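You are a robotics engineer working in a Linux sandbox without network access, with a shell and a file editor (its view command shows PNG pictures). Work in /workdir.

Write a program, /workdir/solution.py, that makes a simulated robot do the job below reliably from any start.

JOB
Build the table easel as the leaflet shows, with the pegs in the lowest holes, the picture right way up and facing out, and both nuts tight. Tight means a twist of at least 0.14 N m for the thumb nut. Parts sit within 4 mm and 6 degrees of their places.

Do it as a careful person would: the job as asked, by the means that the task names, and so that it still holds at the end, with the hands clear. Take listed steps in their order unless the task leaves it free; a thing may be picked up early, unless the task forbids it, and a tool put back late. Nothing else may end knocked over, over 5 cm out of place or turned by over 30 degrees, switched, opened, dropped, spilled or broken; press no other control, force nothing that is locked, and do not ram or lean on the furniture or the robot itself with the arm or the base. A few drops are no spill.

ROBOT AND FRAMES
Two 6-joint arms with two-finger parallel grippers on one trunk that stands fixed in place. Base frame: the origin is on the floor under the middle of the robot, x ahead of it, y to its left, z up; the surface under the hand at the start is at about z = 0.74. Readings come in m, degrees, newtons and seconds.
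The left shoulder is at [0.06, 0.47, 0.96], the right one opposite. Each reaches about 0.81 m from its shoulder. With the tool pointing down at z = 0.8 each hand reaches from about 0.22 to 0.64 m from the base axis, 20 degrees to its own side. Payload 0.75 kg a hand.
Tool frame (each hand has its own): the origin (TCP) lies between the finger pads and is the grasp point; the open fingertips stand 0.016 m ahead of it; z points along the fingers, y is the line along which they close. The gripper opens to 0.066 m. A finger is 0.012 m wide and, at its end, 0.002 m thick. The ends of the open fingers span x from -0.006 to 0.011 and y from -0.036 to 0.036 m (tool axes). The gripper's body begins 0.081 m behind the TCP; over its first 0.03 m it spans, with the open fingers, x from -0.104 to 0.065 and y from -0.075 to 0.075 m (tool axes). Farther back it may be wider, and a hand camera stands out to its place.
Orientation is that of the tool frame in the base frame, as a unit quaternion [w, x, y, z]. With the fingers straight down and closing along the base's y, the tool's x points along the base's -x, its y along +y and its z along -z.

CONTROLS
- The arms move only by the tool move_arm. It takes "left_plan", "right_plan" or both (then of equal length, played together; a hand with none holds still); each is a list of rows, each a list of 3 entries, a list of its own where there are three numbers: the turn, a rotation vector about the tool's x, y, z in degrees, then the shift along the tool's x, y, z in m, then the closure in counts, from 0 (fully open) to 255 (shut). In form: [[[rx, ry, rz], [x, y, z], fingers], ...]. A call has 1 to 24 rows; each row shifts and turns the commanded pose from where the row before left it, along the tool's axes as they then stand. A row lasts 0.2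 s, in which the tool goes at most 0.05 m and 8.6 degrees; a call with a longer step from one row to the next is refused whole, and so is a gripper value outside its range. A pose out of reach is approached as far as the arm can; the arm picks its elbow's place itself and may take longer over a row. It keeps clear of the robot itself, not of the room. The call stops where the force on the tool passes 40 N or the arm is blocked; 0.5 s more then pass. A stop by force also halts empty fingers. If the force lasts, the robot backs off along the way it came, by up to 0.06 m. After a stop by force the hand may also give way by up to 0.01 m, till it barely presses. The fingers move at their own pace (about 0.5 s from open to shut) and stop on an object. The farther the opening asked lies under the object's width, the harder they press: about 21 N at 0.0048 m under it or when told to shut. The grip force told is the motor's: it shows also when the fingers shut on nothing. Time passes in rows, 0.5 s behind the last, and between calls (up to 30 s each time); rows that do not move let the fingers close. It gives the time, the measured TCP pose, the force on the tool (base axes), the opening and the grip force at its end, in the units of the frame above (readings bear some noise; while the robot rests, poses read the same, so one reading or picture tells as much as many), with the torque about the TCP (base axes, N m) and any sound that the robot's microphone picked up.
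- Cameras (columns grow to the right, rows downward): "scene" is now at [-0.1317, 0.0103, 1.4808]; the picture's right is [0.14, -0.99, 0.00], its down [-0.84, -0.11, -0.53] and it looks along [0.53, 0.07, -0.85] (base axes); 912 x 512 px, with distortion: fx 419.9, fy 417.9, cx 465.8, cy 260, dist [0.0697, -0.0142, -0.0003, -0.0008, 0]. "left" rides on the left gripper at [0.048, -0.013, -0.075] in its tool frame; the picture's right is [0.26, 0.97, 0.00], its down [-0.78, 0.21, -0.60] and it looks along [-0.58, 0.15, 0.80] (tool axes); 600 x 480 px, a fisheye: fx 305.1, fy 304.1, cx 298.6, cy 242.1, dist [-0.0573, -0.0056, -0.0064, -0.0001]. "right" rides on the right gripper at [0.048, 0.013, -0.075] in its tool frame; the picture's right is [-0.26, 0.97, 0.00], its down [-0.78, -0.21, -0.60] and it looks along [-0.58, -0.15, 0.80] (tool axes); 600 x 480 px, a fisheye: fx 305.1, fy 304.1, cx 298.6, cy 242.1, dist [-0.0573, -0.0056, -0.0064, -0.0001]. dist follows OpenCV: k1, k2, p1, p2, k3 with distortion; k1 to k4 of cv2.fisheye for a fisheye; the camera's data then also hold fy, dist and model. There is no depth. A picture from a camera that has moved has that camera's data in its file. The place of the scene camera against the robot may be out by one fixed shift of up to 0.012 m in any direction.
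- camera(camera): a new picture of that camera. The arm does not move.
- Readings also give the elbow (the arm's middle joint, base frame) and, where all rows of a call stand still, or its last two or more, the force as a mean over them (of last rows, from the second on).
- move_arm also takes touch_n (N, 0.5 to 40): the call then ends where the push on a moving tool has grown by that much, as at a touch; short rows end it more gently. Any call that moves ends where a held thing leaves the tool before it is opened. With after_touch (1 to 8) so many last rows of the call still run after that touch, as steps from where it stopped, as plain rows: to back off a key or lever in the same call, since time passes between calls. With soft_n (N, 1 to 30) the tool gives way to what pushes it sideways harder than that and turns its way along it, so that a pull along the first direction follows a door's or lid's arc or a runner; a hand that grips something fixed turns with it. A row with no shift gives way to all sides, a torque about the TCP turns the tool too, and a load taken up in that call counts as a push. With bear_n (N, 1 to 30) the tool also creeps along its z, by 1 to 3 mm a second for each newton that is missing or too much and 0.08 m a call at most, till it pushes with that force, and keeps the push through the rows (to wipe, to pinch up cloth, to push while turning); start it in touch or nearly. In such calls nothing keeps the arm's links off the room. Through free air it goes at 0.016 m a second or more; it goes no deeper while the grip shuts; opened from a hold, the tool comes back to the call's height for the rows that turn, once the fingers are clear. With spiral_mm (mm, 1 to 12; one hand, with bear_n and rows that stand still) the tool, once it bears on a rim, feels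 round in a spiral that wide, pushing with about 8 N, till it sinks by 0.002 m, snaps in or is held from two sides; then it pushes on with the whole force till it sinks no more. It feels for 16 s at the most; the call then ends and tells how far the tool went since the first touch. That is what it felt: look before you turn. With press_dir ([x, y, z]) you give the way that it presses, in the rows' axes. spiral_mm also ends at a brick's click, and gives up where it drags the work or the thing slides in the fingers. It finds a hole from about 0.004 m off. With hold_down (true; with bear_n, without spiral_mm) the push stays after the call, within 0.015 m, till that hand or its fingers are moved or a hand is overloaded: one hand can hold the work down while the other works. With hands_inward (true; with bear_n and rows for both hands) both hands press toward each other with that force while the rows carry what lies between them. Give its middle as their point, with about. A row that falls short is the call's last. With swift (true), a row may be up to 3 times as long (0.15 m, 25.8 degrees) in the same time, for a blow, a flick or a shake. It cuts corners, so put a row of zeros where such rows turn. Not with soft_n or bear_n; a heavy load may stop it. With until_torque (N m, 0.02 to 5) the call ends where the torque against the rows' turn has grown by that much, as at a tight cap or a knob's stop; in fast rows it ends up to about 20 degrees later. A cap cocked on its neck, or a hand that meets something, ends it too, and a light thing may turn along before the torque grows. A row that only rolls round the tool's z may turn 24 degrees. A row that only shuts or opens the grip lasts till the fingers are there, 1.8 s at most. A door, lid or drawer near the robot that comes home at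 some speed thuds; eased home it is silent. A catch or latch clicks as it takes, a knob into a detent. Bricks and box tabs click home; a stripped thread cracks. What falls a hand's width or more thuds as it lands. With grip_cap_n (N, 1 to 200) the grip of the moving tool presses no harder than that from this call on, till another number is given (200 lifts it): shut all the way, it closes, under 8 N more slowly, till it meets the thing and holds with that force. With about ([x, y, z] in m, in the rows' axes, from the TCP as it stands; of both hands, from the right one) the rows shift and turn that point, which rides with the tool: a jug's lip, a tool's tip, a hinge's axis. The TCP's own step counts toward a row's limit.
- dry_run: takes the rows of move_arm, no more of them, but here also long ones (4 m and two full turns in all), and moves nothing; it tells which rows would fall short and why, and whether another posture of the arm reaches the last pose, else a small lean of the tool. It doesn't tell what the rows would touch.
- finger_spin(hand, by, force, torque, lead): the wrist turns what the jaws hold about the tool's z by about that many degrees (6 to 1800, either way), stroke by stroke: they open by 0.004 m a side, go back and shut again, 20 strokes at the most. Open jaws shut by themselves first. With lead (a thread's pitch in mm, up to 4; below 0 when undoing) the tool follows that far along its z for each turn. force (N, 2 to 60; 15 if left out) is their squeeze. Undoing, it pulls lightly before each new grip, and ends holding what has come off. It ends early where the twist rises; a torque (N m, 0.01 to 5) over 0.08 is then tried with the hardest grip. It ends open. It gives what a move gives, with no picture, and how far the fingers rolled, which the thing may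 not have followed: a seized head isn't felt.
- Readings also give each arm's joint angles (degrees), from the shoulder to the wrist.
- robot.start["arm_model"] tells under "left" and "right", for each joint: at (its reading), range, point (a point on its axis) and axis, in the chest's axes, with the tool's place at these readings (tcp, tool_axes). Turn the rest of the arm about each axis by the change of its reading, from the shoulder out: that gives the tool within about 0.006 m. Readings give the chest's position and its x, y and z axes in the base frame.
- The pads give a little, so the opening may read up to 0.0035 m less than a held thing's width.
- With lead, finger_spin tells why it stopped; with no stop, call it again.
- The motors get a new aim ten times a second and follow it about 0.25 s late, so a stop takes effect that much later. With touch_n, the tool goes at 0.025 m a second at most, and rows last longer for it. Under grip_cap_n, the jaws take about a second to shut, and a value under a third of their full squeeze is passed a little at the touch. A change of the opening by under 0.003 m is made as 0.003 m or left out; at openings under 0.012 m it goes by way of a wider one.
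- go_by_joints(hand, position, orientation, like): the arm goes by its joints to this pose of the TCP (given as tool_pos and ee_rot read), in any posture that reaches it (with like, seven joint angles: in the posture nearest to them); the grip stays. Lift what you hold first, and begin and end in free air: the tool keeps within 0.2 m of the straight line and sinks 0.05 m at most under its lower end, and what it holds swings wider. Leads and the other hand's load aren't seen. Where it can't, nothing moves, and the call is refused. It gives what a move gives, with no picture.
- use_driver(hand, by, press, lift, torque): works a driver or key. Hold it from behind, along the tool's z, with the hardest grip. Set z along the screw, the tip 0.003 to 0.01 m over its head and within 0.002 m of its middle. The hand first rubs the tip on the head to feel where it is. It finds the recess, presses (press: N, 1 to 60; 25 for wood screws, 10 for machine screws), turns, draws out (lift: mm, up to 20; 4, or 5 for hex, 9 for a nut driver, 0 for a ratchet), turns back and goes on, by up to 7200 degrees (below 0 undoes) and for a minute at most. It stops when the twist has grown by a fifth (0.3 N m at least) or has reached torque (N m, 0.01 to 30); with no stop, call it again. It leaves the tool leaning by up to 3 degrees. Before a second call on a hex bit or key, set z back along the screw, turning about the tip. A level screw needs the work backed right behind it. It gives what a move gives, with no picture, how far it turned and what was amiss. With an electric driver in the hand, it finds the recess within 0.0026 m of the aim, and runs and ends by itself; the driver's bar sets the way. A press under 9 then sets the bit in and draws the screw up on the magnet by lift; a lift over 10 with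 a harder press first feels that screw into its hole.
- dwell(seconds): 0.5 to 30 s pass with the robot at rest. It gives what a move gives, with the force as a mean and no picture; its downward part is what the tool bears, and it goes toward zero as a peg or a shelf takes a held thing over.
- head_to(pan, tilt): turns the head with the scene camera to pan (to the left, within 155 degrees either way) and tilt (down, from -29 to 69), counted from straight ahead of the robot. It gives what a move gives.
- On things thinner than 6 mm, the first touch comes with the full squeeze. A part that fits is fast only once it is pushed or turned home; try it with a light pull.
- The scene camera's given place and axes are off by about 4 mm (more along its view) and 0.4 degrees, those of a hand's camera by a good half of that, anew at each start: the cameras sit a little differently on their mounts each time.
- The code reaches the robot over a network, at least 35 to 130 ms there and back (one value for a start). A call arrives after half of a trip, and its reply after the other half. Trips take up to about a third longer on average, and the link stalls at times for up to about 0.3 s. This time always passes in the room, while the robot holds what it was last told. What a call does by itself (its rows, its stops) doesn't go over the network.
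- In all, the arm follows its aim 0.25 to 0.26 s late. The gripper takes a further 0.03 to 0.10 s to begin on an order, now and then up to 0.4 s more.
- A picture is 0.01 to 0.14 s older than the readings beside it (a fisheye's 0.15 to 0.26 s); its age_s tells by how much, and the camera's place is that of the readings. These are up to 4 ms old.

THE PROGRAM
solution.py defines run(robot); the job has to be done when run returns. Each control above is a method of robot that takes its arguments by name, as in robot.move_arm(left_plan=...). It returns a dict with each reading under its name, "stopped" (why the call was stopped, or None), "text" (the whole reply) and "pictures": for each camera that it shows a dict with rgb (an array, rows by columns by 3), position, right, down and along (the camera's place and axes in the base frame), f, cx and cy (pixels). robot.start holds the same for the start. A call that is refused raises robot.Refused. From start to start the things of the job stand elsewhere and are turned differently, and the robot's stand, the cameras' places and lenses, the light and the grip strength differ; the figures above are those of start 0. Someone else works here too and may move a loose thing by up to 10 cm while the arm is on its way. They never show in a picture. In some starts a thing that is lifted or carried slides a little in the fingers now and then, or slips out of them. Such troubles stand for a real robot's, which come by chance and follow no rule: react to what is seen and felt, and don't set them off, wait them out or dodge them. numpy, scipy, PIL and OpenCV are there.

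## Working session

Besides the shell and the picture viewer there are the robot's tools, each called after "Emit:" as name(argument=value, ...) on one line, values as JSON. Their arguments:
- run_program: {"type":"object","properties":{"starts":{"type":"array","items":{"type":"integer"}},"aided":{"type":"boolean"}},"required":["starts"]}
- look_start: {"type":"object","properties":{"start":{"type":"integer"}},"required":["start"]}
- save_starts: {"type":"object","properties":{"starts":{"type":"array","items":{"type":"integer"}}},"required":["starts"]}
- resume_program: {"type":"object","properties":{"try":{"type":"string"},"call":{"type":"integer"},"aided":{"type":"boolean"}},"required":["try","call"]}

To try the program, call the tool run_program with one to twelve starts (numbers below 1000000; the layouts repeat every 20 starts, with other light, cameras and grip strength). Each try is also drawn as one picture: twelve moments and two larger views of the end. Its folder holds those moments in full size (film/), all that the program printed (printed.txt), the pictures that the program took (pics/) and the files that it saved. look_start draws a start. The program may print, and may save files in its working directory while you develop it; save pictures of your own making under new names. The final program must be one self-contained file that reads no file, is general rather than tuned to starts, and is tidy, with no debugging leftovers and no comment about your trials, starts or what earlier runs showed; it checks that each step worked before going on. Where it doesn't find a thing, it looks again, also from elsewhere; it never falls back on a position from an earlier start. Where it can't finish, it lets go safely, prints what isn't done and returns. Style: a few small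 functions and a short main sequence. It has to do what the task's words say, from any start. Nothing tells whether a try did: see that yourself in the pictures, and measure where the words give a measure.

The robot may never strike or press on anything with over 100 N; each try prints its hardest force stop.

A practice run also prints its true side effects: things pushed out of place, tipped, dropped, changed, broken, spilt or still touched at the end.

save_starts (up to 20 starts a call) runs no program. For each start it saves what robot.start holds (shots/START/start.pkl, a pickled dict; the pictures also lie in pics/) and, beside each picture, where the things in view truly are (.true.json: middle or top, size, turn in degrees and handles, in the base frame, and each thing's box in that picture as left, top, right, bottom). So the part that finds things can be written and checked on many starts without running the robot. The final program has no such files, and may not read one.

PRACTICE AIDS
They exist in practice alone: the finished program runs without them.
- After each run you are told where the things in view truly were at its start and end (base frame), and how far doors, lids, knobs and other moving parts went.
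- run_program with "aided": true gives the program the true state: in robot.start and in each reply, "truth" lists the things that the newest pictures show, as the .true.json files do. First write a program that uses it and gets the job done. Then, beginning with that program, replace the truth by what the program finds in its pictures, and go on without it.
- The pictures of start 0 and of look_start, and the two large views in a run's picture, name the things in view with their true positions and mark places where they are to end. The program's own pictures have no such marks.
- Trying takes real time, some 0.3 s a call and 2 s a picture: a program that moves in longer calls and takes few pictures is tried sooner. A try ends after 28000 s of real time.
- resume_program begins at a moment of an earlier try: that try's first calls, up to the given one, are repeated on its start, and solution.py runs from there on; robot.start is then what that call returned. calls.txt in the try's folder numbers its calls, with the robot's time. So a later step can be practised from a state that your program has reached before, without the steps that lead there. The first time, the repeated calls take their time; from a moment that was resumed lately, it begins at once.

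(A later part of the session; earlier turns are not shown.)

```bash
cd /workdir; cat src/f_find.py src/g_plan.py
```

```text
# ---------------------------------------------------------------- finding things

FLAT = np.zeros(3)
RESTS = {LEDGE: [(FLAT, 0), (Y * 169, 18.8), (-Y * 90, 36.8)],
         CLAMP: [(FLAT, 9.5), (Y * 7, 2.5), (Y * 180, 13.5), (-Y * 90, 33)],
         RAIL: [(FLAT, 0), (FLAT, 9), (Y * 90, 11)],
         CANVAS: [(FLAT, 0)] + [(Y * 90, height) for height in (7.5, 20, 32)],
         POT: [(FLAT, 0), (Y * 87, 21)],
         PEG: [(Y * 78.4, 7.8), (X * 180, 18)],
         NUT: [(FLAT, 0), (X * 180, 15), (Y * 90, 13.5)],
         UPRIGHT: [(spin, height) for spin in (Y * 90, np.full(3, 69.28)) for height in (8, 20)]}


def guesses(cell, shape, views, centre, reach):
    """Resting poses round the centre (in the board's frame), the likeliest first."""
    board, found, steps = cell.board.T, [], np.arange(-reach, reach + 1, 5.0)
    spots = np.array([(x, y, -9 * (abs(x) > 165 or abs(y) > 405)) for x in steps + centre[0] for y in steps + centre[1]])
    for spin, height in RESTS[shape]:
        round_ = shape in (POT, NUT, PEG) and not spin[1]
        for yaw in [0] if round_ else np.arange(0, 360, np.clip(500 / np.ptp(shape.corners, axis=0).max(), 4, 20)):
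            T, score = pose(Z * height, Z * yaw) @ turn(spin), 0
            T = pose(-at(T, shape.middle) * (1, 1, 0)) @ T
            for view in views:
                k = np.flatnonzero(shape.outline(at(inv(board @ pose((*centre[:2], 0)) @ T), view.T[:3, 3])))
                k = k[np.linspace(0, len(k) - 1, 40).astype(int)]
                points = at(board, at(T, shape.points[k]) + spots[:, None])
                pixels = view.project(points)
                along = view.project(points + shape.along[k] @ (board @ T)[:3, :3].T) - pixels
                score += view.edge_strength(pixels, along[..., ::-1] * (1, -1), 2).mean(1)
            found += [(score[k], pose(spots[k]) @ T) for k in np.argsort(-score)[:40 if round_ else 3]]
    return [T for _, T in sorted(found, key=lambda f: -f[0])]


def meadow(cell, views, T):
    """How much greener than its top the bottom of a canvas's front looks at this pose; a little if it does not show."""
    others, tints = [(body.shape, body.T) for body in cell.scene], []
    for heights in ((18, 26, 34), (93, 101, 109)):
        points = at(T, box([-7.7], range(-75, 76, 10), heights))
        colours = [view.picture["rgb"][int(v), int(u)] for view in views if unit(points[24] - view.T[:3, 3]) @ T[:3, 0] > 0.3
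                   for u, v in view.project(points[view.shows(points, others)])]
        if len(colours) < 20:
            return 0.4
        tints.append(np.log(np.median(colours, 0) + 1) @ (-1, 2, -1))
    return tints[0] - tints[1]


def orient_canvas(cell, views):
    """Tells the canvas's front and bottom by the meadow in its picture."""
    canvas = cell.canvas
    flips = [canvas.T @ flip for flip in (pose(), turn(Z * 180), pose(Z * 127, X * 180), pose(Z * 127, Y * 180))]
    log('meadow',[round(meadow(cell,views,T),2) for T in flips])
    T = max(flips, key=lambda T: meadow(cell, views, T) + 0.01 * (T[1, 1] + T[2, 2]))
    canvas.lay(cell.board, inv(cell.board.T) @ T, SNUG)


def dark(views, point):
    """Whether the point looks dark in one of the pictures."""
    pixels = [view.project(point).clip(0, view.size - 1).astype(int) for view in views]
    return any(view.image[v, u].mean() < 0.7 * view.image.mean() for view, (u, v) in zip(views, pixels))


def locate(cell, part, views, centre, reach):
    """Tries to make out a part round the centre, lying flat or else tilted, and puts it in the scene."""
    shape, tried, best = part.shape, [], (0.58 if part.shape.black else 0.66, None, None)
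    obstacles, board = cell.obstacles(None, cell.board), Obstacles([(BOARD, cell.board.T)])
    tilt = 14 if shape in (POT, NUT, PEG) else 7 if shape is CANVAS else 3
    for T in guesses(cell, shape, views, centre, reach):
        if len(tried) == 8:
            break
        if shape.black and not dark(views, at(cell.board.T @ T, Z * 9)):
            continue
        alike = any(norm(at(T, shape.corners) - at(old, shape.corners), axis=1).max() < 12 for old in tried)
        taken = any(norm(at(other.T, other.shape.middle) - at(cell.board.T @ T, shape.middle)) < 18 for other in cell.scene[1:])
        if not alike and not taken and obstacles.gap([(shape, cell.board.T @ pose(Z * 4) @ T)]) > -5:
            tried.append(T)
            for sigma, doubt in (((4, 4, 0.5, 0.5, 0.5, 3), 0), ((4, 4, 4, tilt, tilt, 3), 0.06)):
                part.lay(cell.board, T, sigma)
                share, count = fit(views, [part], cell.scene + [part])[part]
                score = share * count / (count + 25) - doubt + 0.1 * min(0, board.gap([(shape, part.T)]) + 2)
                if score > best[0]:
                    best = score, inv(cell.board.T) @ part.T, np.minimum(sigma, (1.5,) * 3 + (3, 3, 1))
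    if best[1] is not None:
        part.lay(cell.board, *best[1:])
        fit(views, [part], cell.scene + [part])
        cell.scene.append(part)
        if part is cell.canvas:
            orient_canvas(cell, views)
    log('locate',names(cell)[part],round(best[0],2),six(inv(cell.board.T)@part.T))
    return part in cell.scene


def seek(cell, part, centre, reach):
    """Looks for a part round the centre from ever new sides."""
    if part in cell.scene:
        cell.scene.remove(part)
    point, views, last = at(cell.board.T, (*centre[:2], 0)), [], inv(cell.board.T) @ part.T
    arm = min((a for a in cell.arms if not a.held), key=lambda a: norm(a.mount[:3, 3] - point))
    spots = point + rng.uniform(-reach, reach, (300, 3)) * (1, 1, 0) + Z * 8
    worth, others = np.exp(-(norm(spots - point, axis=1) / reach) ** 2), [(b.shape, b.T) for b in cell.scene]
    cell.park(cell.other(arm))
    arm.grip(OPEN)
    for _ in range(6):
        choice = cell.viewpoints(arm, rng.choice(spots, p=worth / worth.sum()), (190, 330), cell.obstacles(arm), 29, 25)
        ranked = sorted(choice, key=lambda c: -worth @ c[1].shows(spots, others) * (c[1].T[2, 3] > 900)
                        * min([norm(c[1].T[:3, 3] - view.T[:3, 3]) for view in views] + [120]))
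        arm.visit([q for q, _ in ranked])
        cell.look([arm])
        views += cell.views
        worth = worth * np.where(views[-1].shows(spots, others), 0.5, 1)
        if len(views) > 1 and locate(cell, part, views[-3:], centre, reach):
            return
    part.put(cell.board, last, 0)
    raise Trouble("it is not to be found")


def calibrate(cell, arm):
    """Looks at the board from six unlike postures, which shows the arm's true geometry."""
    been, views, doubts = [], [], [(link, np.r_[FLAT, axis * 0.12]) for link, (_, axis) in zip(arm.links[1:], LINKS)]
    for y, distances in zip((130, 200, 60, 300, 20, 260), [(330, 380)] * 2 + [(220, 320)] * 4):
        choice = cell.viewpoints(arm, at(cell.board.T, Y * y * arm.side), distances, cell.obstacles(arm), 29, 25)
        ranked = sorted(choice, key=lambda c: -min([norm(c[0] - old) for old in been] + [60]) * (c[1].T[2, 2] < -0.4)
                        * sum(map(len, c[1].edges(cell.scene, cell.scene).values())) ** 0.5)
        arm.visit([q for q, _ in ranked])
        been.append(arm.q)
        cell.look([arm], (arm.jaws[:2], []), (cell.scene, doubts))
        views += cell.views
    return views


def survey(cell):
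    """Calibrates the arms and finds the parts that have no fixed place on the board."""
    fit([cell.view()], cell.scene, cell.scene)
    for arm in cell.arms:
        arm.anchor()
        cell.park(arm)
    loose = {cell.left: [(cell.pot, 150)] + [(nut, 130) for nut in cell.nuts], cell.right: [(cell.ledge, 70), (cell.rail, 70)]}
    for arm, parts in loose.items():
        views = calibrate(cell, arm)
        for part, reach in parts:
            centre = part.nominal[:3, 3]
            views.sort(key=lambda view: -unit(at(inv(view.T) @ cell.board.T, centre))[2])
            if not locate(cell, part, views[:4], centre, reach):
                with suppress(Trouble):
                    seek(cell, part, centre, reach)
        cell.park(arm)
    orient_canvas(cell, views)
    cell.homes = {part: inv(cell.board.T) @ part.T for part in cell.scene}


# ---------------------------------------------------------------- planning

Grasp = namedtuple("Grasp", "T width cost tips tip", defaults=[(0,), 0])
LIFT, HOPELESS = Z * 40, 1000


def pinches(points, closing, toward, leans, width, reach, sides=(1, -1), cost=0, tips=(0,)):
    """Grasps as tool poses in a part's frame. The fingertips pass the point by reach; the middle is best."""
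    return [Grasp(aimed(point, at(turn(closing * lean), toward), closing * side) @ pose(Z * reach - PAD), width,
                  cost + abs(point[1]) / 30, tips) for point, lean, side in product(points, leans, sides)]


TILTS, SLANTS = np.r_[-75:76:15, -52, 52, -67, 67], (-30, 0, 30)
GRASPS = {
    BASE: pinches([at(BEAM, -Z * 12)], BEAM[:3, 0], -BEAM[:3, 2], range(-45, 46, 15), 40, 4),
    UPRIGHT: [g for closing, toward, side in ((Y, X, -1), (X, Y, 1))
              for g in pinches([Z * 100, Z * 135], closing, toward, range(-45, 46, 15), 16, 5, [side])],
    PEG: pinches([Z * 11], Y, -Z, np.arange(0, 91, 7.5), 16, 4) + pinches([-Z * 16], Y, Z, (0, 20, 40), 5.9, 4, cost=5),
    POT: pinches([Z * 34], Y, -Z, range(0, 61, 15), 45.5, 5) + pinches([Z * 30], Y, -Z, range(75, 121, 15), 45.5, 5, cost=2),
    NUT: pinches([Z * 11], Y, -Z, range(0, 91, 6), 27.5, 4) + pinches([Z * 8], Y, Z, range(0, 61, 20), 27.5, 3, cost=5),
    LEDGE: pinches(box([-10.3], range(-90, 91, 15), [9]), X, -Z, TILTS, 53, 3)
    + pinches(box([-10.3], (-45, 0, 45), [10]), unit(X - Z * 0.12), -Z - X * 0.12, [0], 53, 3, cost=3)
    + pinches(box([-10.3], (-25, 25), [7]), X, Z, SLANTS, 53, 3, cost=8)
    + pinches(box([5], (-25, 25), [8]), Z, -X, SLANTS, 16, 4, cost=8),
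    CLAMP: pinches(box([-8.5], range(-75, 76, 15), [7]), X, -Z, TILTS, 49, 3)
    + pinches(box([-8.5], (-25, 25), [6]), X, Z, SLANTS, 49, 3, cost=8)
    + pinches(box([5], (-25, 25), [6.75]), Z, -X, SLANTS, 13.5, 4, cost=8),
    RAIL: pinches(box([0], range(-70, 71, 14), [7]), X, -Z, TILTS, 22, 3) + pinches([Z * 6], Z, X, TILTS, 12, 4),
    CANVAS: pinches(box([0], (-80, -25, 0, 25, 80), [112]), X, -Z, TILTS, 15, 4)
    + [g for points, toward in ((box([0], [-76], (22, 63, 105)), Y), (box([0], [76], (22, 63, 105)), -Y),
                                (box([0], range(-70, 71, 35), [13]), Z), (box([0], range(-70, 71, 35), [114]), -Z))
       for g in pinches(points, X, toward, (-25, 0, 25), 15, 4, cost=8, tips=(0, 15, -15, 30, -30, 38, -38, 46, -46))],
}
ROUND = [turn(Z * angle) for angle in range(0, 360, 15)]
ALIKE = {PEG: ROUND, POT: ROUND, NUT: ROUND, UPRIGHT: ROUND[::12], RAIL: ROUND[::12],
         LEDGE: ROUND[:1], CLAMP: ROUND[:1], CANVAS: ROUND[:1], BASE: ROUND[:1]}


def best_turn(arm, obstacles, shape, grasp, T, way, least=1.5):
    """The cost of a grasp at a part that is at T and moves by way, and the cheapest of the part's symmetries.
    The open jaws need the least room; under 1.5 mm it costs dearly."""
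    options, best = [], (np.inf, None)
    for S in ALIKE[shape]:
        tool = T @ S @ grasp.T
        first, half = (tool @ about_clasp(X * grasp.tip * share) for share in (1, 0.5))
        if arm.solve(first) is not None:
            postures = [arm.solve(P) for P in (first, first @ pose(-Z * 35), pose(way / 2) @ half, pose(way) @ tool)]
            if all(q is not None for q in postures):
                options.append((40 / (min(map(slack, postures)) + 1), S, postures))
    for cost, S, postures in sorted(options, key=lambda option: option[0]):
        worst = 0
        for q in postures:
            if cost + worst < best[0]:
                body = arm.body(q, grasp.width + 9 + abs(grasp.tip) / 5)
                bulk, jaws = obstacles.gap(body[:3]), obstacles.gap(body[3:])
                cramp = 10 / jaws if jaws > 1.5 else 70 - 20 * jaws + 20 * rng.random()
                worst = max(worst, 50 / bulk + cramp if bulk > 3 and jaws > least else np.inf)
        if cost + worst < best[0]:
            best = cost + worst, S
    return best


def way_out(obstacles, part):
    """The straight move that frees a part: lengthwise if it sticks in or on something, else up."""
    axis = part.T[:3, 2]

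    def gap(length):
        return obstacles.gap([(part.shape, pose(axis * length) @ part.T)])

    if part.shape is CANVAS and axis[2] < 0.9:
        return 2.5 * LIFT
    if gap(0) > -2 or (axis[2] < 0.9 and part.shape is not PEG):
        return LIFT
    return axis * next((length for length in range(32, 240, 8) if gap(length) > 5 or part.shape is PEG), 32)


def meeting(obstacles, shape, giving, taking):
    """The cost of passing a part from one (arm, grasp) to another, and the pose in the air where that is done."""
    (giver, first), (taker, second) = giving, taking
    best, brink = (np.inf, None), giver.cell.brink
    hands = Obstacles(giver.grasper(first.T, first.width + 12) + giver.grasper(first.T @ pose(-Z * 20), first.width + 12))
    gap = min(hands.gap(taker.grasper(second.T @ pose(-Z * back), second.width + 16)) for back in (0, 20))
    for _ in range(40 if gap > 7 else 0):
        wanted = [rng.normal((0.4, -0.8 * arm.side, -0.3), 0.35) for arm in (giver, taker)]
        spot, axes = rng.uniform((max(240, brink), -130, 880), (470, 130, 1130)), [first.T[:3, 2], rng.normal(second.T[:3, 2], 0.2)]
        T = aimed(spot, np.subtract(*wanted), np.add(*wanted)) @ inv(aimed(first.T[:3, 3], np.subtract(*axes), np.add(*axes)))
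        postures = [(arm, arm.solve(T @ grasp.T @ pose(-Z * back))) for arm, grasp in ((giver, first), (taker, second)) for back in (0, 40)]
        if all(q is not None for _, q in postures):
            x, _, z = at(T, shape.middle)
            cost = 60 / (min(slack(q) for _, q in postures) + 1) + 20 / gap + max(0, brink - x) / 10 + (z - 900) / 100
            if cost < best[0] and all(obstacles.gap(arm.body(q, OPEN) + [(shape, T)]) > 25 for arm, q in postures):
                best = cost, T
    return best


def handovers(picks, places, shape, copies):
    """Chains of (arm, grasp) from a pick to a place, cheapest first: from hand to hand, or else there and back."""
    def priced(chains, count):
        options = [(sum(grasp.cost + 8 for _, grasp in legs) - 8 + rng.random(), legs) for legs in chains]
        return sorted(options, key=lambda option: option[0])[:count]

    def turned(grasp):
        return [grasp._replace(T=S @ grasp.T) for S in ALIKE[shape]]

    def best(options, arm):
        return sorted((grasp for (user, _), grasp in options.items() if user is arm), key=lambda grasp: grasp.cost)

    once, twice, spares = [], [], [turned(grasp._replace(cost=grasp.cost + 5)) for grasp in GRASPS[shape]]
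    for arm in dict.fromkeys(arm for arm, _ in picks):
        other, firsts, lasts = arm.cell.other(arm), best(picks, arm), best(places, arm)
        once += [[(arm, first), (other, last)] for first, place in product(firsts, best(places, other)) for last in turned(place)]
        twice += [[(arm, drawn(firsts[:8])), (other, drawn(drawn(spares))), (arm, drawn(turned(drawn(lasts[:8]))))]
                  for _ in range(800 * bool(lasts))]
    return sorted(priced(once * copies, 3000) + priced(twice, 800), key=lambda option: option[0])


def plan(cell, part, goal, way):
    """How to get a part to its goal: the cost, a chain of (arm, grasp), and the poses where the part is passed on.
    A hopeless plan only picks the part up."""
    shape, obstacles, picks, places = part.shape, cell.obstacles(None, part), {}, {}
    holder, out = cell.holder, way_out(obstacles, part)
    if holder:
        picks[holder, None] = grasp = Grasp(inv(holder.load), holder.width, 0)
        cost, S = best_turn(holder, obstacles, shape, grasp, goal, way)
        if S is not None:
            return cost, [(holder, grasp)], []
    for arm, (k, grasp) in product(cell.arms, enumerate(GRASPS[shape])):
        for tip in [] if holder else grasp.tips:
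            cost, S = best_turn(arm, obstacles, shape, grasp._replace(tip=tip), part.T, out, -3.5)
            cost += grasp.cost + abs(tip) / 3
            if cost < (picks[arm, k].cost if (arm, k) in picks else np.inf):
                picks[arm, k] = grasp._replace(T=S @ grasp.T, cost=cost, tip=tip)
        cost, S = best_turn(arm, obstacles, shape, grasp, goal, way)
        if S is not None:
            places[arm, k] = grasp._replace(cost=cost + grasp.cost)
    plans = [(grasp.cost + places[key].cost, [(key[0], grasp)], []) for key, grasp in picks.items() if key in places]
    for tried, (cost, legs) in enumerate(handovers(picks, places, shape, 4 if holder else 1)):
        if plans and (tried > 300 or cost > min(option[0] for option in plans)):
            break
        spots = []
        for giving, taking in zip(legs, legs[1:]):
            extra, T = meeting(obstacles, shape, giving, taking) if cost < np.inf else (0, None)
            cost, spots = cost + extra, spots + [T]
        if cost < np.inf:
            plans.append((cost, legs, spots))
    if not holder:
        plans += [(HOPELESS + grasp.cost + 5 * rng.random(), [(arm, grasp)], []) for (arm, _), grasp in picks.items()]
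    if not plans:
        raise Trouble("no grasp serves")
    return min(plans, key=lambda option: option[0])
```

```bash
cd /workdir; cat src/h_hand.py src/k_main.py
```

```text
# ---------------------------------------------------------------- handling

EMPTY = 1.5
SHIFTED, SLID, SLIPPED = (1.5, 1.5, 1.5, 2, 2, 2), (1.2, 0.1, 1.2, 0.3, 2.5, 0.3), (0.5, 0.1, 0.5, 0.3, 1.2, 0.3)
NUDGED, ROCKED = (1, 1, 0, 0, 0, 0.5), (0, 0, 0.05, 0.15, 0.2, 0.2)


def sight(cell, arms, part, sigma, *others):
    """Looks at a part that may have moved by about sigma, on the table or in the fingers. Gives the shares, its own last."""
    held = cell.holder and cell.holder.held is part
    shares = cell.look(arms, *others, ([part], [(cell.holder.clasp if held else part, sigma)]))
    if shares[-1] < (0.55 if not part.shape.black else 0.4 if held else 0.2):
        raise Trouble("it is not where it was")
    return shares


def inspect(cell, part):
    """Looks at a held part from the side, too. If it does not match, it may have swung far round between the pads."""
    held, sigma = part.nominal, np.multiply(SLID, 2)

    def match(angle):
        part.nominal, known = turn(Y * angle) @ held, (Frame.error.copy(), Frame.cov.copy())
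        share = refit(cell.views, [part], cell.scene, [(part.parent, sigma)])
        Frame.error, Frame.cov = known
        log('  swung',angle,round(share,2))
        return share - abs(angle) / 600

    behold(cell, [[part]], at(part.T, part.shape.middle), 100)
    if cell.look(cell.arms, ([part], [(part.parent, sigma)]))[0] < (0.4 if part.shape.black else 0.65):
        part.nominal = turn(Y * max(range(-90, 91, 30), key=match)) @ held
        sight(cell, cell.arms, part, sigma)


def way_back(arm, T, width):
    """The shift in the tool's frame, straight back or aslant, that best gets the hand clear from this pose."""
    obstacles = arm.cell.obstacles(arm)

    def room(shift):
        postures = [arm.solve(T @ pose(shift * share)) for share in (0.3, 0.6, 1)]
        if any(q is None for q in postures):
            return -np.inf
        *near, far = (obstacles.gap(arm.body(q, width)) for q in postures)
        return 3 * min(*near, 4) + min(far, 16) + min(slack(postures[-1]), 4) - abs(shift[0]) / 30

    return max((at(turn(Y * angle), -Z * length) for length in (35, 48) for angle in range(-45, 46, 15)), key=room)


def approach(cell, arm, part, grasp):
    """Brings the open jaws round a part, with two looks on the way."""
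    giver, obstacles, planned = cell.holder, cell.obstacles(arm, part), part.T
    opening = max(np.minimum(OPEN, grasp.width + np.arange(4, 22, 2)),
                  key=lambda w: min(obstacles.gap(arm.grasper(part.T @ grasp.T, w)), (w - grasp.width) / 2))
    arm.grip(opening)
    back = way_back(arm, part.T @ grasp.T, opening)
    arm.travel(arm.posture(part.T @ grasp.T @ pose(back)))
    for share, sigma in ((0.45, SLID if giver else SHIFTED), (0, SLIPPED if giver else 0.4)):
        sight(cell, [arm, giver] if giver else [arm], part, sigma)
        if not giver and any(norm((stray.T - part.T)[:3, 3]) < 250 for stray in cell.strays):
            raise Trouble("a thing beside it has been moved")
        if norm(spin_of(inv(planned) @ part.T)) > 12 or obstacles.gap(arm.grasper(part.T @ grasp.T, opening)[:2]) < 1:
            raise Trouble("it does not lie as it seemed")
        arm.settle(part.T @ grasp.T @ pose(back * share), PAD, 1 + 2 * share)
    if norm(at(inv(part.T @ grasp.T) @ arm.hand.T, PAD) - PAD) > 4:
        raise Trouble("the fingers do not get at it")
    arm.rest()


def pick(cell, arm, part, grasp, force):
    """Grips a part, from where it lies or from the other hand, and lifts it."""
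    giver, way = cell.holder, way_out(cell.obstacles(arm, part), part)
    approach(cell, arm, part, grasp._replace(T=grasp.T @ about_clasp(X * grasp.tip), width=grasp.width + abs(grasp.tip) / 3))
    arm.grip(0, force)
    if not max(EMPTY, grasp.width - 5.5) < arm.width < grasp.width + 2.5 + abs(grasp.tip) / 2:
        raise Trouble("the fingers missed it")
    arm.hold(part, grasp.T)
    if giver:
        giver.held = None
        withdraw(giver)
    else:
        cell.taken_from = [part.T] if way is LIFT else []
        arm.slide(pose(way) @ arm.hand.T @ about_clasp(-X * grasp.tip), 5)
    sight(cell, [arm, giver] if giver else [arm], part, SLID)


def withdraw(arm, margin=12):
    arm.grip(min(OPEN, arm.width + margin))
    arm.slide(arm.hand.T @ pose(way_back(arm, arm.hand.T, arm.width)))


def put_down(cell, arm):
    """Lays the held part back where it lay, or else on a free spot of the board, as level as the grip allows."""
    part, shape, load, options = arm.held, arm.held.shape, arm.load, []
    obstacles, places = cell.obstacles(arm, part), [(pose(Z) @ T @ S, 0) for T in cell.taken_from for S in ALIKE[shape]]
    for (spin, _), _ in product(RESTS[shape][:1 if shape is CANVAS else None], range(1500)):
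        tilt = rng.normal(size=3) * rng.choice((0, 0, 10, 30)) * (shape is not CANVAS)
        T = pose(rng.uniform((-130, -370, 0), (130, 370, 0)), Z * rng.uniform(0, 360)) @ turn(tilt) @ turn(spin) @ rng.choice(ALIKE[shape])
        places.append((cell.board.T @ pose(Z * (1.5 - at(T, shape.corners)[:, 2].min())) @ T, 1 + norm(tilt) / 5))
    for T, cost in places:
        postures = [arm.solve(pose(Z * height) @ T @ inv(load)) for height in (0, 20, 40)]
        if all(q is not None for q in postures):
            room = obstacles.gap(arm.body(postures[0], arm.width + 12))
            if room > 2 and (not cost or obstacles.gap([(shape, pose(Z * 25) @ T)]) > 23):
                options.append((cost + 10 / room + 10 / (min(map(slack, postures)) + 1), T))
    if not options:
        raise Trouble("it cannot be put down")
    T = min(options, key=lambda option: option[0])[1]
    arm.travel(arm.posture(pose(LIFT) @ T @ inv(load)))
    sight(cell, [arm], part, SLIPPED)
    arm.settle(pose(Z * 15) @ T @ inv(arm.load), PAD, 1.5)
    arm.slide(T @ inv(arm.load), 4)
    arm.rest()
    part.lay(cell.board, inv(cell.board.T) @ part.T, SHIFTED)
    arm.held = None
    withdraw(arm)


def fetch(cell, part, goal, way, force):
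    """Gets the part into a hand that can bring it to its goal, and gives that arm."""
    cost, legs, spots = plan(cell, part, goal, way)
    log('plan',names(cell)[part],round(cost,1),[(a.name,at(g.T,PAD).round(),g.T[:3,2].round(1),g.tip) for a,g in legs])
    arm, grasp = legs[0]
    cell.park(cell.other(arm))
    if not arm.held:
        pick(cell, arm, part, grasp, force)
    if cost > HOPELESS:
        cell.taken_from = []
        raise Trouble("it has to be laid elsewhere first")
    for (taker, grasp), T in zip(legs[1:], spots):
        arm.travel(arm.posture(T @ inv(arm.load)))
        if part is cell.canvas:
            inspect(cell, part)
        pick(cell, taker, part, grasp, force)
        cell.park(arm)
        arm = taker
    return arm


def draw_near(cell):
    """Slides the base a little toward the left arm, which would otherwise have to stretch for the far upright."""
    base, obstacles = cell.base, cell.obstacles(None)
    toward = (cell.left.mount - base.T)[:3, 3] * (1, 1, 0)
    cost, arm, grasp = min(((best_turn(arm, obstacles, BASE, grasp, base.T, FLAT)[0], arm, grasp)
                            for arm, grasp in product(cell.arms, GRASPS[BASE])), key=lambda option: option[0])
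    log('draw',norm(toward),cost,arm.name,grasp.T[:3,2])
    if norm(toward) < 645 or cost == np.inf:
        return
    arm.grip(grasp.width + 18)
    arm.travel(arm.posture(base.T @ grasp.T @ pose(-Z * 35)))
    for back in (15, 0):
        sight(cell, [arm], base, NUDGED)
        arm.settle(base.T @ grasp.T @ pose(-Z * back), PAD, 1.5)
    arm.grip(0)
    start = at(arm.hand.T, PAD)
    arm.slide(pose(unit(toward) * 42 + Z * 2) @ arm.hand.T, 4)
    arm.rest()
    base.lay(cell.board, inv(cell.board.T) @ pose((at(arm.hand.T, PAD) - start) * (1, 1, 0)) @ base.T, SNUG)
    withdraw(arm, 18)
    sight(cell, [arm], base, np.multiply(NUDGED, 3))
    log('drawn',six(inv(cell.board.T)@base.T))


def knowledge(view, body, point, radius, scene):
    """What a view tells about the position of the body's edges near the point, as an information matrix."""
    k = view.edges([body], scene).get(body, np.zeros(0, int))
    k = k[norm(at(body.T, body.shape.points[k]) - point, axis=1) < radius]
    _, normals, slope, _ = view.predict(body, k)
    rows = np.einsum("ni,nij->nj", normals, slope[..., :3])
    return rows.T @ rows * min(1, 30 / (len(k) + 1))


def watch(cell, arm, groups, point, radius, tools):
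    """Brings the other arm's camera to where it best adds to this arm's, clear of the tool poses to come."""
    helper, own = cell.other(arm), View(cell.lenses[arm.name], arm.eye, arm.bulk)
    swept = [p for T in tools if arm.solve(T) is not None for p in arm.body(arm.solve(T), OPEN, arm.cargo)]
    known = [0.3 * np.eye(3) + sum(knowledge(own, b, point, radius, cell.scene) for b in group) / 2 for group in groups]
    choice = cell.viewpoints(helper, point, (100 + radius / 2, 260 + radius), cell.obstacles(helper, also=swept), 20, 50)
    ranked = sorted(choice, key=lambda c: sum(np.trace(inv(info + sum(knowledge(c[1], b, point, radius, cell.scene) for b in group)))
                                              for info, group in zip(known, groups)))
    helper.grip(OPEN)
    helper.visit([q for q, _ in ranked])


def behold(cell, groups, point, radius):
    """Brings the cameras of the empty hands to where they best show these groups of bodies near the point."""
    for arm in sorted(cell.arms, key=lambda arm: -norm(arm.mount[:3, 3] - point)):
        if not cell.other(arm).held:
            watch(cell, arm, groups, point, radius, [])


# ---------------------------------------------------------------- the job

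NAMES = {POT: "the pot", UPRIGHT: "an upright", PEG: "a peg", LEDGE: "the ledge", CANVAS: "the canvas",
         CLAMP: "the clamp bar", RAIL: "the head rail", NUT: "a thumb nut"}


def clear_hands(cell):
    """Takes the empty hands away; a hand that has lost its part is empty, too."""
    for arm in cell.arms:
        if arm.held and arm.width < EMPTY:
            arm.held.put(cell.board, inv(cell.board.T) @ arm.held.T, 0)
            cell.scene.remove(arm.held)
            arm.held = None
        if not arm.held and cell.obstacles(arm).gap(arm.body(arm.q, arm.width)) < 10:
            with suppress(Trouble):
                withdraw(arm, max(12, 34 - arm.width) * (arm.width > EMPTY))
        arm.anchor()
    for arm in cell.arms:
        if not arm.held:
            with suppress(Trouble):
                cell.park(arm)


def start_afresh(cell):
    """After trouble: clears the hands and finds the easel anew."""
    clear_hands(cell)
    refit([cell.view()], [cell.base] + cell.easel, cell.scene, [(cell.base, (6, 6, 0, 0, 0, 2))])


def found_at(cell, part, parent, T):
    """Whether a close look from two sides shows the part near this pose."""
    part.put(parent, inv(parent.T) @ T, 0)
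    cell.scene = [other for other in cell.scene if other is not part] + [part]
    behold(cell, [[part]], at(T, part.shape.middle), 100)
    return cell.look(cell.arms, ([part], [(part, SHIFTED)]))[0] > (0.6 if part.shape.black else 0.68)


def relocate(cell, part, places, spread=0):
    """Finds a part at one of these (parent, pose) places or else somewhere near where it was last."""
    last = inv(cell.board.T) @ part.T
    if not any(found_at(cell, part, *place) for place in places):
        part.put(cell.board, last, 0)
        seek(cell, part, at(last, part.shape.middle) + rng.normal(size=3) * spread, 140)


def recover(cell, part, attempt):
    """Finds a part anew: in the hand, where it was last, in its seat, where it lay at first or nearby.
    Every other time a held part is put down."""
    start_afresh(cell)
    seat, arm = seats(cell)[part], cell.holder
    if arm:
        inspect(cell, part)
        cell.park(cell.other(arm))
        if attempt % 2:
            return
        put_down(cell, arm)
    places = [(part.parent, part.T)] * (part in cell.scene)
    if norm(offset(cell, part)[:2, 3]) < 12:
        places.append((seat.bearer, seat.pose(6 * (part.shape is NUT))))
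    if part in cell.homes and norm((inv(cell.board.T @ cell.homes[part]) @ part.T)[:3, 3]) < 60:
        places.append((cell.board, cell.board.T @ cell.homes[part]))
    relocate(cell, part, places, 15 * min(attempt - 1, 5))
    for other in cell.loose:
        if other is not part and Obstacles([(part.shape, part.T)]).gap([(other.shape, other.T)]) < 25:
            refit(cell.views, [other], cell.scene, [(other, SHIFTED)])


def review(cell):
    """Looks for the loose parts that seem to have been moved."""
    for part in cell.strays * (not cell.holder):
        log('stray',names(cell)[part],cell.matches.get(part))
        with suppress(Trouble):
            relocate(cell, part, [(cell.board, part.T)])


def install(cell, part):
    """Puts a part in its place, in several attempts if need be."""
    for attempt in range(12):
        try:
            if attempt or part not in cell.scene:
                recover(cell, part, attempt)
            review(cell)
            if not seated(cell, part):
                mount(cell, part)
            snap(cell,names(cell)[part])
            if part.shape is NUT:
                tighten(cell, part)
            return
        except Trouble as trouble:
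            print(f"Trouble with {NAMES[part.shape]}: {trouble}.")
            log('TROUBLE',trouble); snap(cell,'trouble')
    raise Trouble(f"{NAMES[part.shape]} could not be {'put on and tightened' if part.shape is NUT else 'put in'}")


@contextmanager
def recovering(cell, what):
    """Tells of trouble in a step that is not vital, and goes on."""
    try:
        yield
    except Trouble as trouble:
        print(f"Trouble with {what}: {trouble}.")
        log('TROUBLE',trouble); snap(cell,'trouble')
        start_afresh(cell)


def set_up(cell):
    """Finds the parts and brings the base within easy reach."""
    survey(cell)
    snap(cell,'survey')
    with recovering(cell, "the base"):
        draw_near(cell)


def true_up(cell):
    """Pushes back what has crept till it measures right."""
    for tolerance in (2.4, 2.7, 3, 3.4, 3.8):
        pushes = None
        with recovering(cell, "measuring"):
            pushes = misplaced(cell, tolerance)
        if pushes == []:
            return
        for push in pushes or []:
            with recovering(cell, NAMES[push[0].shape]):
                shove(cell, *push)


def finish(cell):
    """Puts down what is still held, takes the hands away and tells what is not in its place."""
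    for _ in range(3):
        clear_hands(cell)
        if not cell.holder:
            break
        with suppress(Trouble):
            put_down(cell, cell.holder)
    for part in seats(cell):
        T = offset(cell, part)
        if part not in cell.easel or abs(T[:3, 3]).max() > 4 or T[2, 2] < np.cos((12 if part.shape is PEG else 6) * RAD):
            print(f"Not done: {NAMES[part.shape]} is not in its place.")
    if meadow(cell, cell.views, cell.canvas.T) < 0.3:
        print("Not done: the picture does not show the right way up.")


def run(robot):
    Frame.error, Frame.cov = np.zeros(0), np.zeros((0, 0))
    cell = Cell(robot)
    try:
        set_up(cell)
        for part in seats(cell):
            install(cell, part)
            if part.shape is NUT:
                true_up(cell)
    except Trouble as trouble:
        print(f"Not done: {trouble}.")
    finish(cell)
```

```bash
cd /workdir; cat src/i_fit.py
```

```text
# ---------------------------------------------------------------- putting parts in their places

Seat = namedtuple("Seat", "bearer pose entry partners radius")
PLAY = {UPRIGHT: (0.05, 0.05, 0.1, 0.15, 0.12, 0.3), PEG: (0.1, 0.1, 0.4, 0.6, 0.6, 0), NUT: (0.15, 0.15, 0.2, 0.2, 0.2, 0),
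        POT: (0.2, 0.2, 0.1, 0.2, 0.2, 0), LEDGE: (0.3, 0.3, 0.15, 0.1, 0.4, 0.15), CANVAS: (0.5, 0.4, 0.15, 0.1, 0.3, 0.2),
        CLAMP: (0.4, 0.5, 0.15, 0.1, 0.4, 0.2), RAIL: (0.4, 0.6, 0.1, 0.1, 0.3, 0.3)}
CREEPS = {PEG: 2, NUT: 2, CANVAS: 1}


def between(cell, height, ahead=0):
    """The pose midway between the uprights at this height over their feet."""
    right, left = (at(upright.T, Z * height) for upright in cell.uprights)
    return aimed((left + right) / 2, sum(upright.T[:3, 2] for upright in cell.uprights), left - right) @ pose(-X * ahead)


def stir(cell, arms, part, sigma):
    """Looks at a part and at the easel, which it may have pushed about. The fitted parts move within their play,
    and some creep along one axis. Gives the part's matched share."""
    cell.stand.forget(0.85)
    for other in cell.easel:
        other.forget([1 if axis == CREEPS.get(other.shape) else 0.9 for axis in range(6)])
    doubts = [(other, PLAY[other.shape]) for other in cell.easel if other is not part]
    posts = [([other], [(other, play)]) for other, play in doubts if other.shape is UPRIGHT]
    rest = [(other, play) for other, play in doubts if other.shape is not UPRIGHT]
    groups = [([cell.base], [(cell.base, NUDGED)])] + [([other for other, _ in rest], rest + [(cell.stand, ROCKED)])] * bool(rest)
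    shares = sight(cell, arms, part, sigma, *groups, *posts)
    if shares[0] < 0.68 and refit(cell.views, [cell.base] + cell.easel, cell.scene, [(cell.base, np.multiply(NUDGED, 2))]) < 0.5:
        raise Trouble("the base is not where it was")
    return shares[-1]


class Fitting:
    """A held part on the way to its seat. The part may pivot in the fingers; the hand keeps its attitude."""

    def __init__(self, cell, arm, part, seat):
        self.cell, self.arm, self.part, self.seat = cell, arm, part, seat
        self.tip, self.aside, self.origin = Z * part.shape.corners[:, 2].min(), FLAT, cell.base.T[:3, 3]
        goal, obstacles = seat.pose(0), cell.obstacles(None, part)
        for angle in (0, 3, -3):
            grasp = Grasp(inv(arm.pivoted(angle)), arm.width, 0)
            _, S = best_turn(arm, obstacles, part.shape, grasp, goal, goal[:3, 2] * (seat.entry + 15))
            if S is not None:
                part.nominal, self.attitude = part.nominal @ inv(S), S @ grasp.T
                return
        raise Trouble("it cannot be put in as it is held")

    @property
    def height(self):
        return (inv(self.seat.pose(0)) @ self.part.T)[2, 3]

    def miss(self, point):
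        """How far this point of the part lies beside its way."""
        return (at(inv(self.seat.pose(self.height)) @ self.part.T, point) - point - self.aside) * (1, 1, 0)

    def tool(self, height, point, bias=FLAT):
        """The tool's pose at which this point of the part is on its way, at that height."""
        T = self.seat.pose(height) @ self.attitude
        return pose(at(self.seat.pose(height), point + self.aside + bias) - at(T @ self.arm.load, point)) @ T

    def move(self, height, point, bias=FLAT):
        self.arm.nudge(self.tool(height, point, bias), at(self.arm.load, point))

    def look(self):
        stir(self.cell, self.cell.arms, self.part, SLIPPED)
        log('   seen %.1f'%self.height,self.miss(self.tip)[:2],spin_of(inv(self.seat.pose(0))@self.part.T),'base',six(inv(self.cell.board.T)@self.cell.base.T)[[0,1,5]])
        if self.height < self.seat.entry and norm(self.cell.base.T[:3, 3] - self.origin) > 15:
            raise Trouble("it pushes the easel along")

    def hover(self):
        """Carries the part to before its seat, as near as is safe, and brings the other camera."""
        arm, seat, obstacles = self.arm, self.seat, self.cell.obstacles(self.arm, self.part)
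        tools = [self.tool(seat.entry + height, self.tip, -X * ahead) for height in (15, 25, 35, 50) for ahead in (0, 15)]
        postures = [q for q in map(arm.solve, tools) if q is not None and slack(q) > 1] or [arm.posture(tools[0])]
        arm.travel(max(postures, key=lambda q: min(obstacles.gap(arm.body(q, arm.width, arm.cargo)), 6)))
        watch(self.cell, arm, ([self.part], seat.partners), seat.pose(seat.entry)[:3, 3], seat.radius,
              [self.tool(h, self.tip) @ pose(-Z * back) for h in (seat.entry, seat.entry / 2, 0) for back in (0, 35)])
        self.look()
        self.origin = self.cell.base.T[:3, 3]

    def line_up(self, height, within):
        """Brings the part before the opening, turned as straight as there is room for."""
        arm, straight, obstacles = self.arm, inv(self.arm.load), self.cell.obstacles(self.arm, self.part)
        for self.attitude in [straight] + line(straight, self.attitude, 3):
            postures = [arm.solve(self.tool(h, self.tip)) for h in (height, 0)]
            if all(q is not None and obstacles.gap(arm.body(q, arm.width)[:3]) > 5 for q in postures):
                break
        if norm(spin_of(self.attitude @ arm.load)) > 5:
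            raise Trouble("it has turned in the fingers")
        arm.settle(self.tool(height, self.tip), at(arm.load, self.tip), within)

    def enter(self):
        """Sets the part against the opening till it goes in, later also a little aside of where that seems to be."""
        entry = self.seat.entry
        self.line_up(entry + 5, 2)
        self.look()
        if self.part.shape is PEG:
            self.arm.grip(0, 5)
        for attempt in range(14):
            self.aside, bias = at(turn(Z * 137.5 * attempt), X * (0.7 + 0.07 * attempt) * (attempt > 1)), FLAT
            self.line_up(entry + 2.5, 1)
            for _ in range(3):
                log('   at %.1f'%self.height,self.miss(self.tip)[:2])
                if norm(self.miss(self.tip)) < 3:
                    self.move(min(self.height, entry) - 5, self.tip, bias)
                    log('   fk %.1f'%self.height,self.miss(self.tip)[:2])
                    bias = np.clip(bias - 0.5 * self.miss(self.tip), -2, 2)
                self.look()
                miss = norm(self.miss(self.tip))
                if self.height < entry - min(3.5, entry / 4) and miss < 4:
                    return
                if miss > 1.8:
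                    break
            self.move(entry + 3, self.tip)
        raise Trouble("it does not go in")

    def lean(self):
        """Sets the canvas's foot forward, where its weight keeps the ledge from rattling the pegs loose."""
        upright, self.aside = self.seat.pose, FLAT
        self.seat = self.seat._replace(pose=lambda height: upright(height) @ pose(-X * 4, Y * 2.6))
        self.arm.settle(self.tool(4, self.tip), at(self.arm.load, self.tip), 0.7)
        self.look()
        self.arm.settle(self.tool(3, self.tip), at(self.arm.load, self.tip), 0.7)

    def follow_hole(self):
        """Lets a peg pivot in the fingers so that its tip stays in the hole."""
        clasp = self.arm.clasp
        lever = np.cross(clasp.T[:3, 1], at(self.part.T, self.tip) - clasp.T[:3, 3]) * RAD
        Frame.error[clasp.slot][4] -= self.seat.pose(0)[:3, :3] @ self.miss(self.tip) @ lever / (lever @ lever)

    def push_home(self):
        """Slides the part on, in long steps while it runs and short ones while it binds."""
        step, stalls, bias = 6, 0, FLAT
        while self.height > 1 + stalls / 2:
            before, clasp = self.height, at(inv(self.part.T) @ self.arm.clasp.T, FLAT)
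            self.move(max(before - step, -3), clasp, bias)
            log('   fk %.1f'%self.height,self.miss(clasp)[:2])
            bias = np.clip(0.7 * bias - 0.5 * self.miss(clasp), -2, 2)
            if self.part.shape is PEG:
                self.follow_hole()
            self.look()
            runs = before - self.height > 0.5 * min(step, before)
            step, stalls = (min(2 * step, 45), 0) if runs else (6, stalls + 1)
            if stalls > 5 or norm(self.miss(self.tip)) > 6:
                raise Trouble("it binds")

    def back_out(self):
        if self.arm.width > EMPTY and self.height < self.seat.entry + 15:
            way = self.seat.pose(0)[:3, 2] * (self.seat.entry + 15 - self.height)
            self.arm.slide(pose(way) @ self.arm.hand.T, 5)

    def release(self):
        snap(self.cell,'in')
        T, self.arm.held = self.part.T, None
        self.part.put(self.seat.bearer, inv(self.seat.bearer.T) @ T, 0.3)
        self.arm.rest()
        withdraw(self.arm, 9)
        stir(self.cell, self.cell.arms, self.part, 1)
        self.part.rebase()
        log('final %.1f'%self.height,self.miss(self.tip),spin_of(inv(self.seat.pose(0))@self.part.T),'base',six(inv(self.cell.board.T)@self.cell.base.T))


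def seats(cell):
    """Where each part belongs, in the leaflet's order. A seat's pose is a function of the height over it."""
    def on(parent, T):
        return lambda height: parent.T @ T @ pose(Z * height)

    def across(level, entry, partners, ahead=0):
        return Seat(cell.stand, lambda height: between(cell, level + height, ahead), entry or STUD_TIP - level, partners, 95)

    base, uprights, ledge = cell.base, cell.uprights, PEG_HOLE + 7.6
    return {
        cell.pot: Seat(base, on(base, pose((-80, 0, 7.2))), 13.5, [base], 45),
        **{upright: Seat(cell.stand, on(base, BEAM @ pose((0, y, -MORTISE_DEPTH))), MORTISE_DEPTH, [base], 40)
           for upright, y in zip(uprights, (-60, 60))},
        **{peg: Seat(upright, on(upright, pose((-8, 0, PEG_HOLE), -Y * 90)), 25, [upright], 45)
           for peg, upright in zip(cell.pegs, uprights)},
        cell.ledge: across(ledge, None, uprights),
        cell.canvas: across(ledge + 16, 9, [cell.ledge], 18),
        cell.clamp: across(ledge + 16 + 127, None, uprights),
        cell.rail: across(SHOULDER, None, uprights),
        **{nut: Seat(upright, on(upright, pose(Z * (SHOULDER + 12))), STUD_TIP - SHOULDER - 12, [upright], 30)
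           for nut, upright in zip(cell.nuts, uprights)},
    }


def offset(cell, part):
    """A part's pose in the frame of its seat. The canvas leans, so it is measured at its middle."""
    middle = pose(part.shape.middle * (part is cell.canvas))
    return inv(seats(cell)[part].pose(0) @ middle) @ part.T @ middle


def seated(cell, part):
    """Whether a part is in its seat. A nut may still be high on its stud, and what can be pushed home a little off."""
    T, room = offset(cell, part), {NUT: (3, 3, 8.5), PEG: (3, 3, 12), CANVAS: (6, 12, 4)}.get(part.shape, 4)
    return part in cell.easel and (abs(T[:3, 3]) < room).all() and T[2, 2] > np.cos(12 * RAD)


def mount(cell, part):
    seat = seats(cell)[part]
    goal = seat.pose(0)
    arm = fetch(cell, part, goal, goal[:3, 2] * (seat.entry + 15), 10 if part.shape is POT else 200)
    snap(cell,'held')
    fitting = Fitting(cell, arm, part, seat)
    fitting.hover()
    try:
        fitting.enter()
        if part is cell.canvas:
            fitting.lean()
        if part.shape is not NUT:
            fitting.push_home()
    except Trouble as trouble:
        log('in mount:',trouble,'h %.1f'%fitting.height)
        if fitting.height > 3 or norm(fitting.miss(FLAT)) > 3 or arm.width < EMPTY:
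            fitting.back_out()
            raise
    fitting.release()
    if not seated(cell, part):
        raise Trouble("it does not sit right")
```

```bash
cd /workdir; cat dev/s22.py; cat dev/lk.py; cat dev/lib.py; ls runs/039_start41 | head -50
```

```text
import resource,os
def arm_drop(c,target,row):
    send0,travel0=Arm.send,Arm.travel; st={'in':False,'n':0}
    def travel(a,goal):
        if a.held is target: st['in']=st['n']==0; st['n']-=1
        try: travel0(a,goal)
        finally: st['in']=False
    def send(a,rows,**o):
        if st['in']:
            st['in']=False; send0(a,rows[:row],**o); log('===== drop',names(c)[target],six(inv(c.board.T)@target.T),row,'of',len(rows))
            a.grip(min(OPEN,a.width+10)); a.grip(0); c.robot.dwell(seconds=1); r=c.robot.camera(camera='scene')
            log('truth',' | '.join('%s %s %s'%(t['name'].split()[-1],at(inv(c.board.T),np.array(t['centre'])*1000).round(),t.get('tilt')) for t in r.get('truth',[])))
            raise Trouble('it slipped')
        send0(a,rows,**o)
    Arm.send,Arm.travel=send,travel
def steps(c):
    global tighten,true_up
    aided='truth' in c.robot.start
    if not STATE: set_up(c)
    if aided:
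        r=np.random.default_rng(int(abs(c.lenses['scene']['f'])*1000)%99991)
        for p in seats(c):
            row=int(r.integers(4,13))
            if r.random()<{POT:.4,PEG:.4,CANVAS:1}.get(p.shape,.65) and not (STATE and seated(c,p)): arm_drop(c,p,row)
        tighten=true_up=lambda *a:0
    try:
        for part in list(seats(c)):
            log('=====',names(c)[part],time.ctime(),'cpu %.0f'%time.process_time(),'rss %.0f'%(resource.getrusage(0).ru_maxrss/1e3))
            if not (STATE and part.shape is not NUT and seated(c,part)): install(c,part)
            if part.shape is NUT: true_up(c)
    except Trouble as trouble: print('Not done:',trouble); log('GAVE UP',trouble)
    finish(c)
    for p in seats(c): log('  end',names(c)[p],six(offset(c,p)))
    c.robot.camera(camera='scene')
    log('done',time.ctime())
import cv2,sys,numpy as np
from tools import grid
run=sys.argv[1]; s=float(sys.argv[2])
ims=[]
for k in map(int,sys.argv[3:]):
    im=cv2.imread('/workdir/runs/%s/look_%04d.jpg'%(run,k))
    for j in range(im.shape[1]//900):
        i=cv2.resize(im[:,j*900:j*900+900],None,fx=s,fy=s,interpolation=cv2.INTER_AREA); cv2.putText(i,str(k),(4,20),0,.7,(0,255,0),2); ims.append(i)
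cv2.imwrite('/workdir/v/a.png',grid(ims,max(1,int(1850/ims[0].shape[1]))))
import glob,pickle,sys,json,time,os
for f in sorted(glob.glob('/workdir/src/[a-y]_*.py'))+['/workdir/dev/dbg.py','/workdir/dev/hooks.py']: exec(compile(open(f).read(),f,'exec'))
from tools import grid
def load(p): return restore(open(sorted(glob.glob('/workdir/runs/'+p))[-1],'rb').read())

from tools import loadpic
def pics(run):
    "call number -> picture file"
    d='/workdir/runs/'+run; cams=[int(l.split()[0]) for l in open(d+'/calls.txt') if 'camera' in l]
    fs=sorted(glob.glob(d+'/pics/*.png'),key=lambda f:int(f.split('/')[-1].split('_')[0])); fs=[f for f in fs if not f.split('/')[-1].startswith('000_')]
    return dict(zip(cams[-len(fs):],fs[-len(cams):]))
def viewof(c,f):
    n=f.split('_')[-1][:-4]; arm={'left':c.left,'right':c.right}.get(n)
    return View(loadpic(f),arm.eye if arm else c.head,c.left.bulk+c.right.bulk+[a.stalk for a in c.arms if a is not arm]+[c.platform])
def lastviews(run,c):
    P=pics(run); k=CALLS[0]; out=[]
    while k in P: out.insert(0,viewof(c,P[k])); k-=1
    return out
calls.txt
film
film.png
log.txt
look_0012.jpg
look_0016.jpg
look_0021.jpg
look_0026.jpg
look_0030.jpg
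look_0035.jpg
look_0041.jpg
look_0045.jpg
look_0051.jpg
look_0056.jpg
look_0062.jpg
look_0067.jpg
look_0071.jpg
look_0076.jpg
look_0083.jpg
look_0086.jpg
look_0093.jpg
look_0109.jpg
look_0113.jpg
look_0118.jpg
look_0121.jpg
look_0127.jpg
look_0138.jpg
look_0143.jpg
look_0151.jpg
look_0155.jpg
look_0160.jpg
look_0168.jpg
look_0171.jpg
look_0179.jpg
look_0196.jpg
look_0201.jpg
look_0206.jpg
look_0209.jpg
look_0217.jpg
look_0227.jpg
look_0235.jpg
look_0241.jpg
look_0245.jpg
look_0249.jpg
look_0253.jpg
look_0258.jpg
look_0278.jpg
look_0291.jpg
look_0299.jpg
look_0303.jpg
```

```bash
cd /workdir; grep -v -E "^\[.*\]    (seen|fk|at) |swung" runs/039_start43/printed.txt | cut -c1-220 | head -120
```

```text
[103 247s] ===== pot
[155 323s] ===== up0
[178 360s] ===== drop up0
[179 361s] !! None
Trouble with an upright: it slipped.
Trouble with an upright: it is not to be found.
Trouble with an upright: it is not to be found.
Trouble with an upright: it binds.
Trouble with an upright: it has turned in the fingers.
Trouble with an upright: it has turned in the fingers.
Trouble with an upright: it pushes the easel along.
Trouble with an upright: the base is not where it was.
Trouble with an upright: it has to be laid elsewhere first.
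Trouble with an upright: no grasp serves.
Trouble with an upright: it has to be laid elsewhere first.
Trouble with an upright: no grasp serves.
Not done: an upright could not be put in
Not done: an upright is not in its place.
Not done: an upright is not in its place.
Not done: a peg is not in its place.
Not done: a peg is not in its place.
Not done: the ledge is not in its place.
Not done: the canvas is not in its place.
Not done: the clamp bar is not in its place.
Not done: the head rail is not in its place.
Not done: a thumb nut is not in its place.
Not done: a thumb nut is not in its place.
[987 2133s] done Mon Dec 28 22:48:09 2026
```

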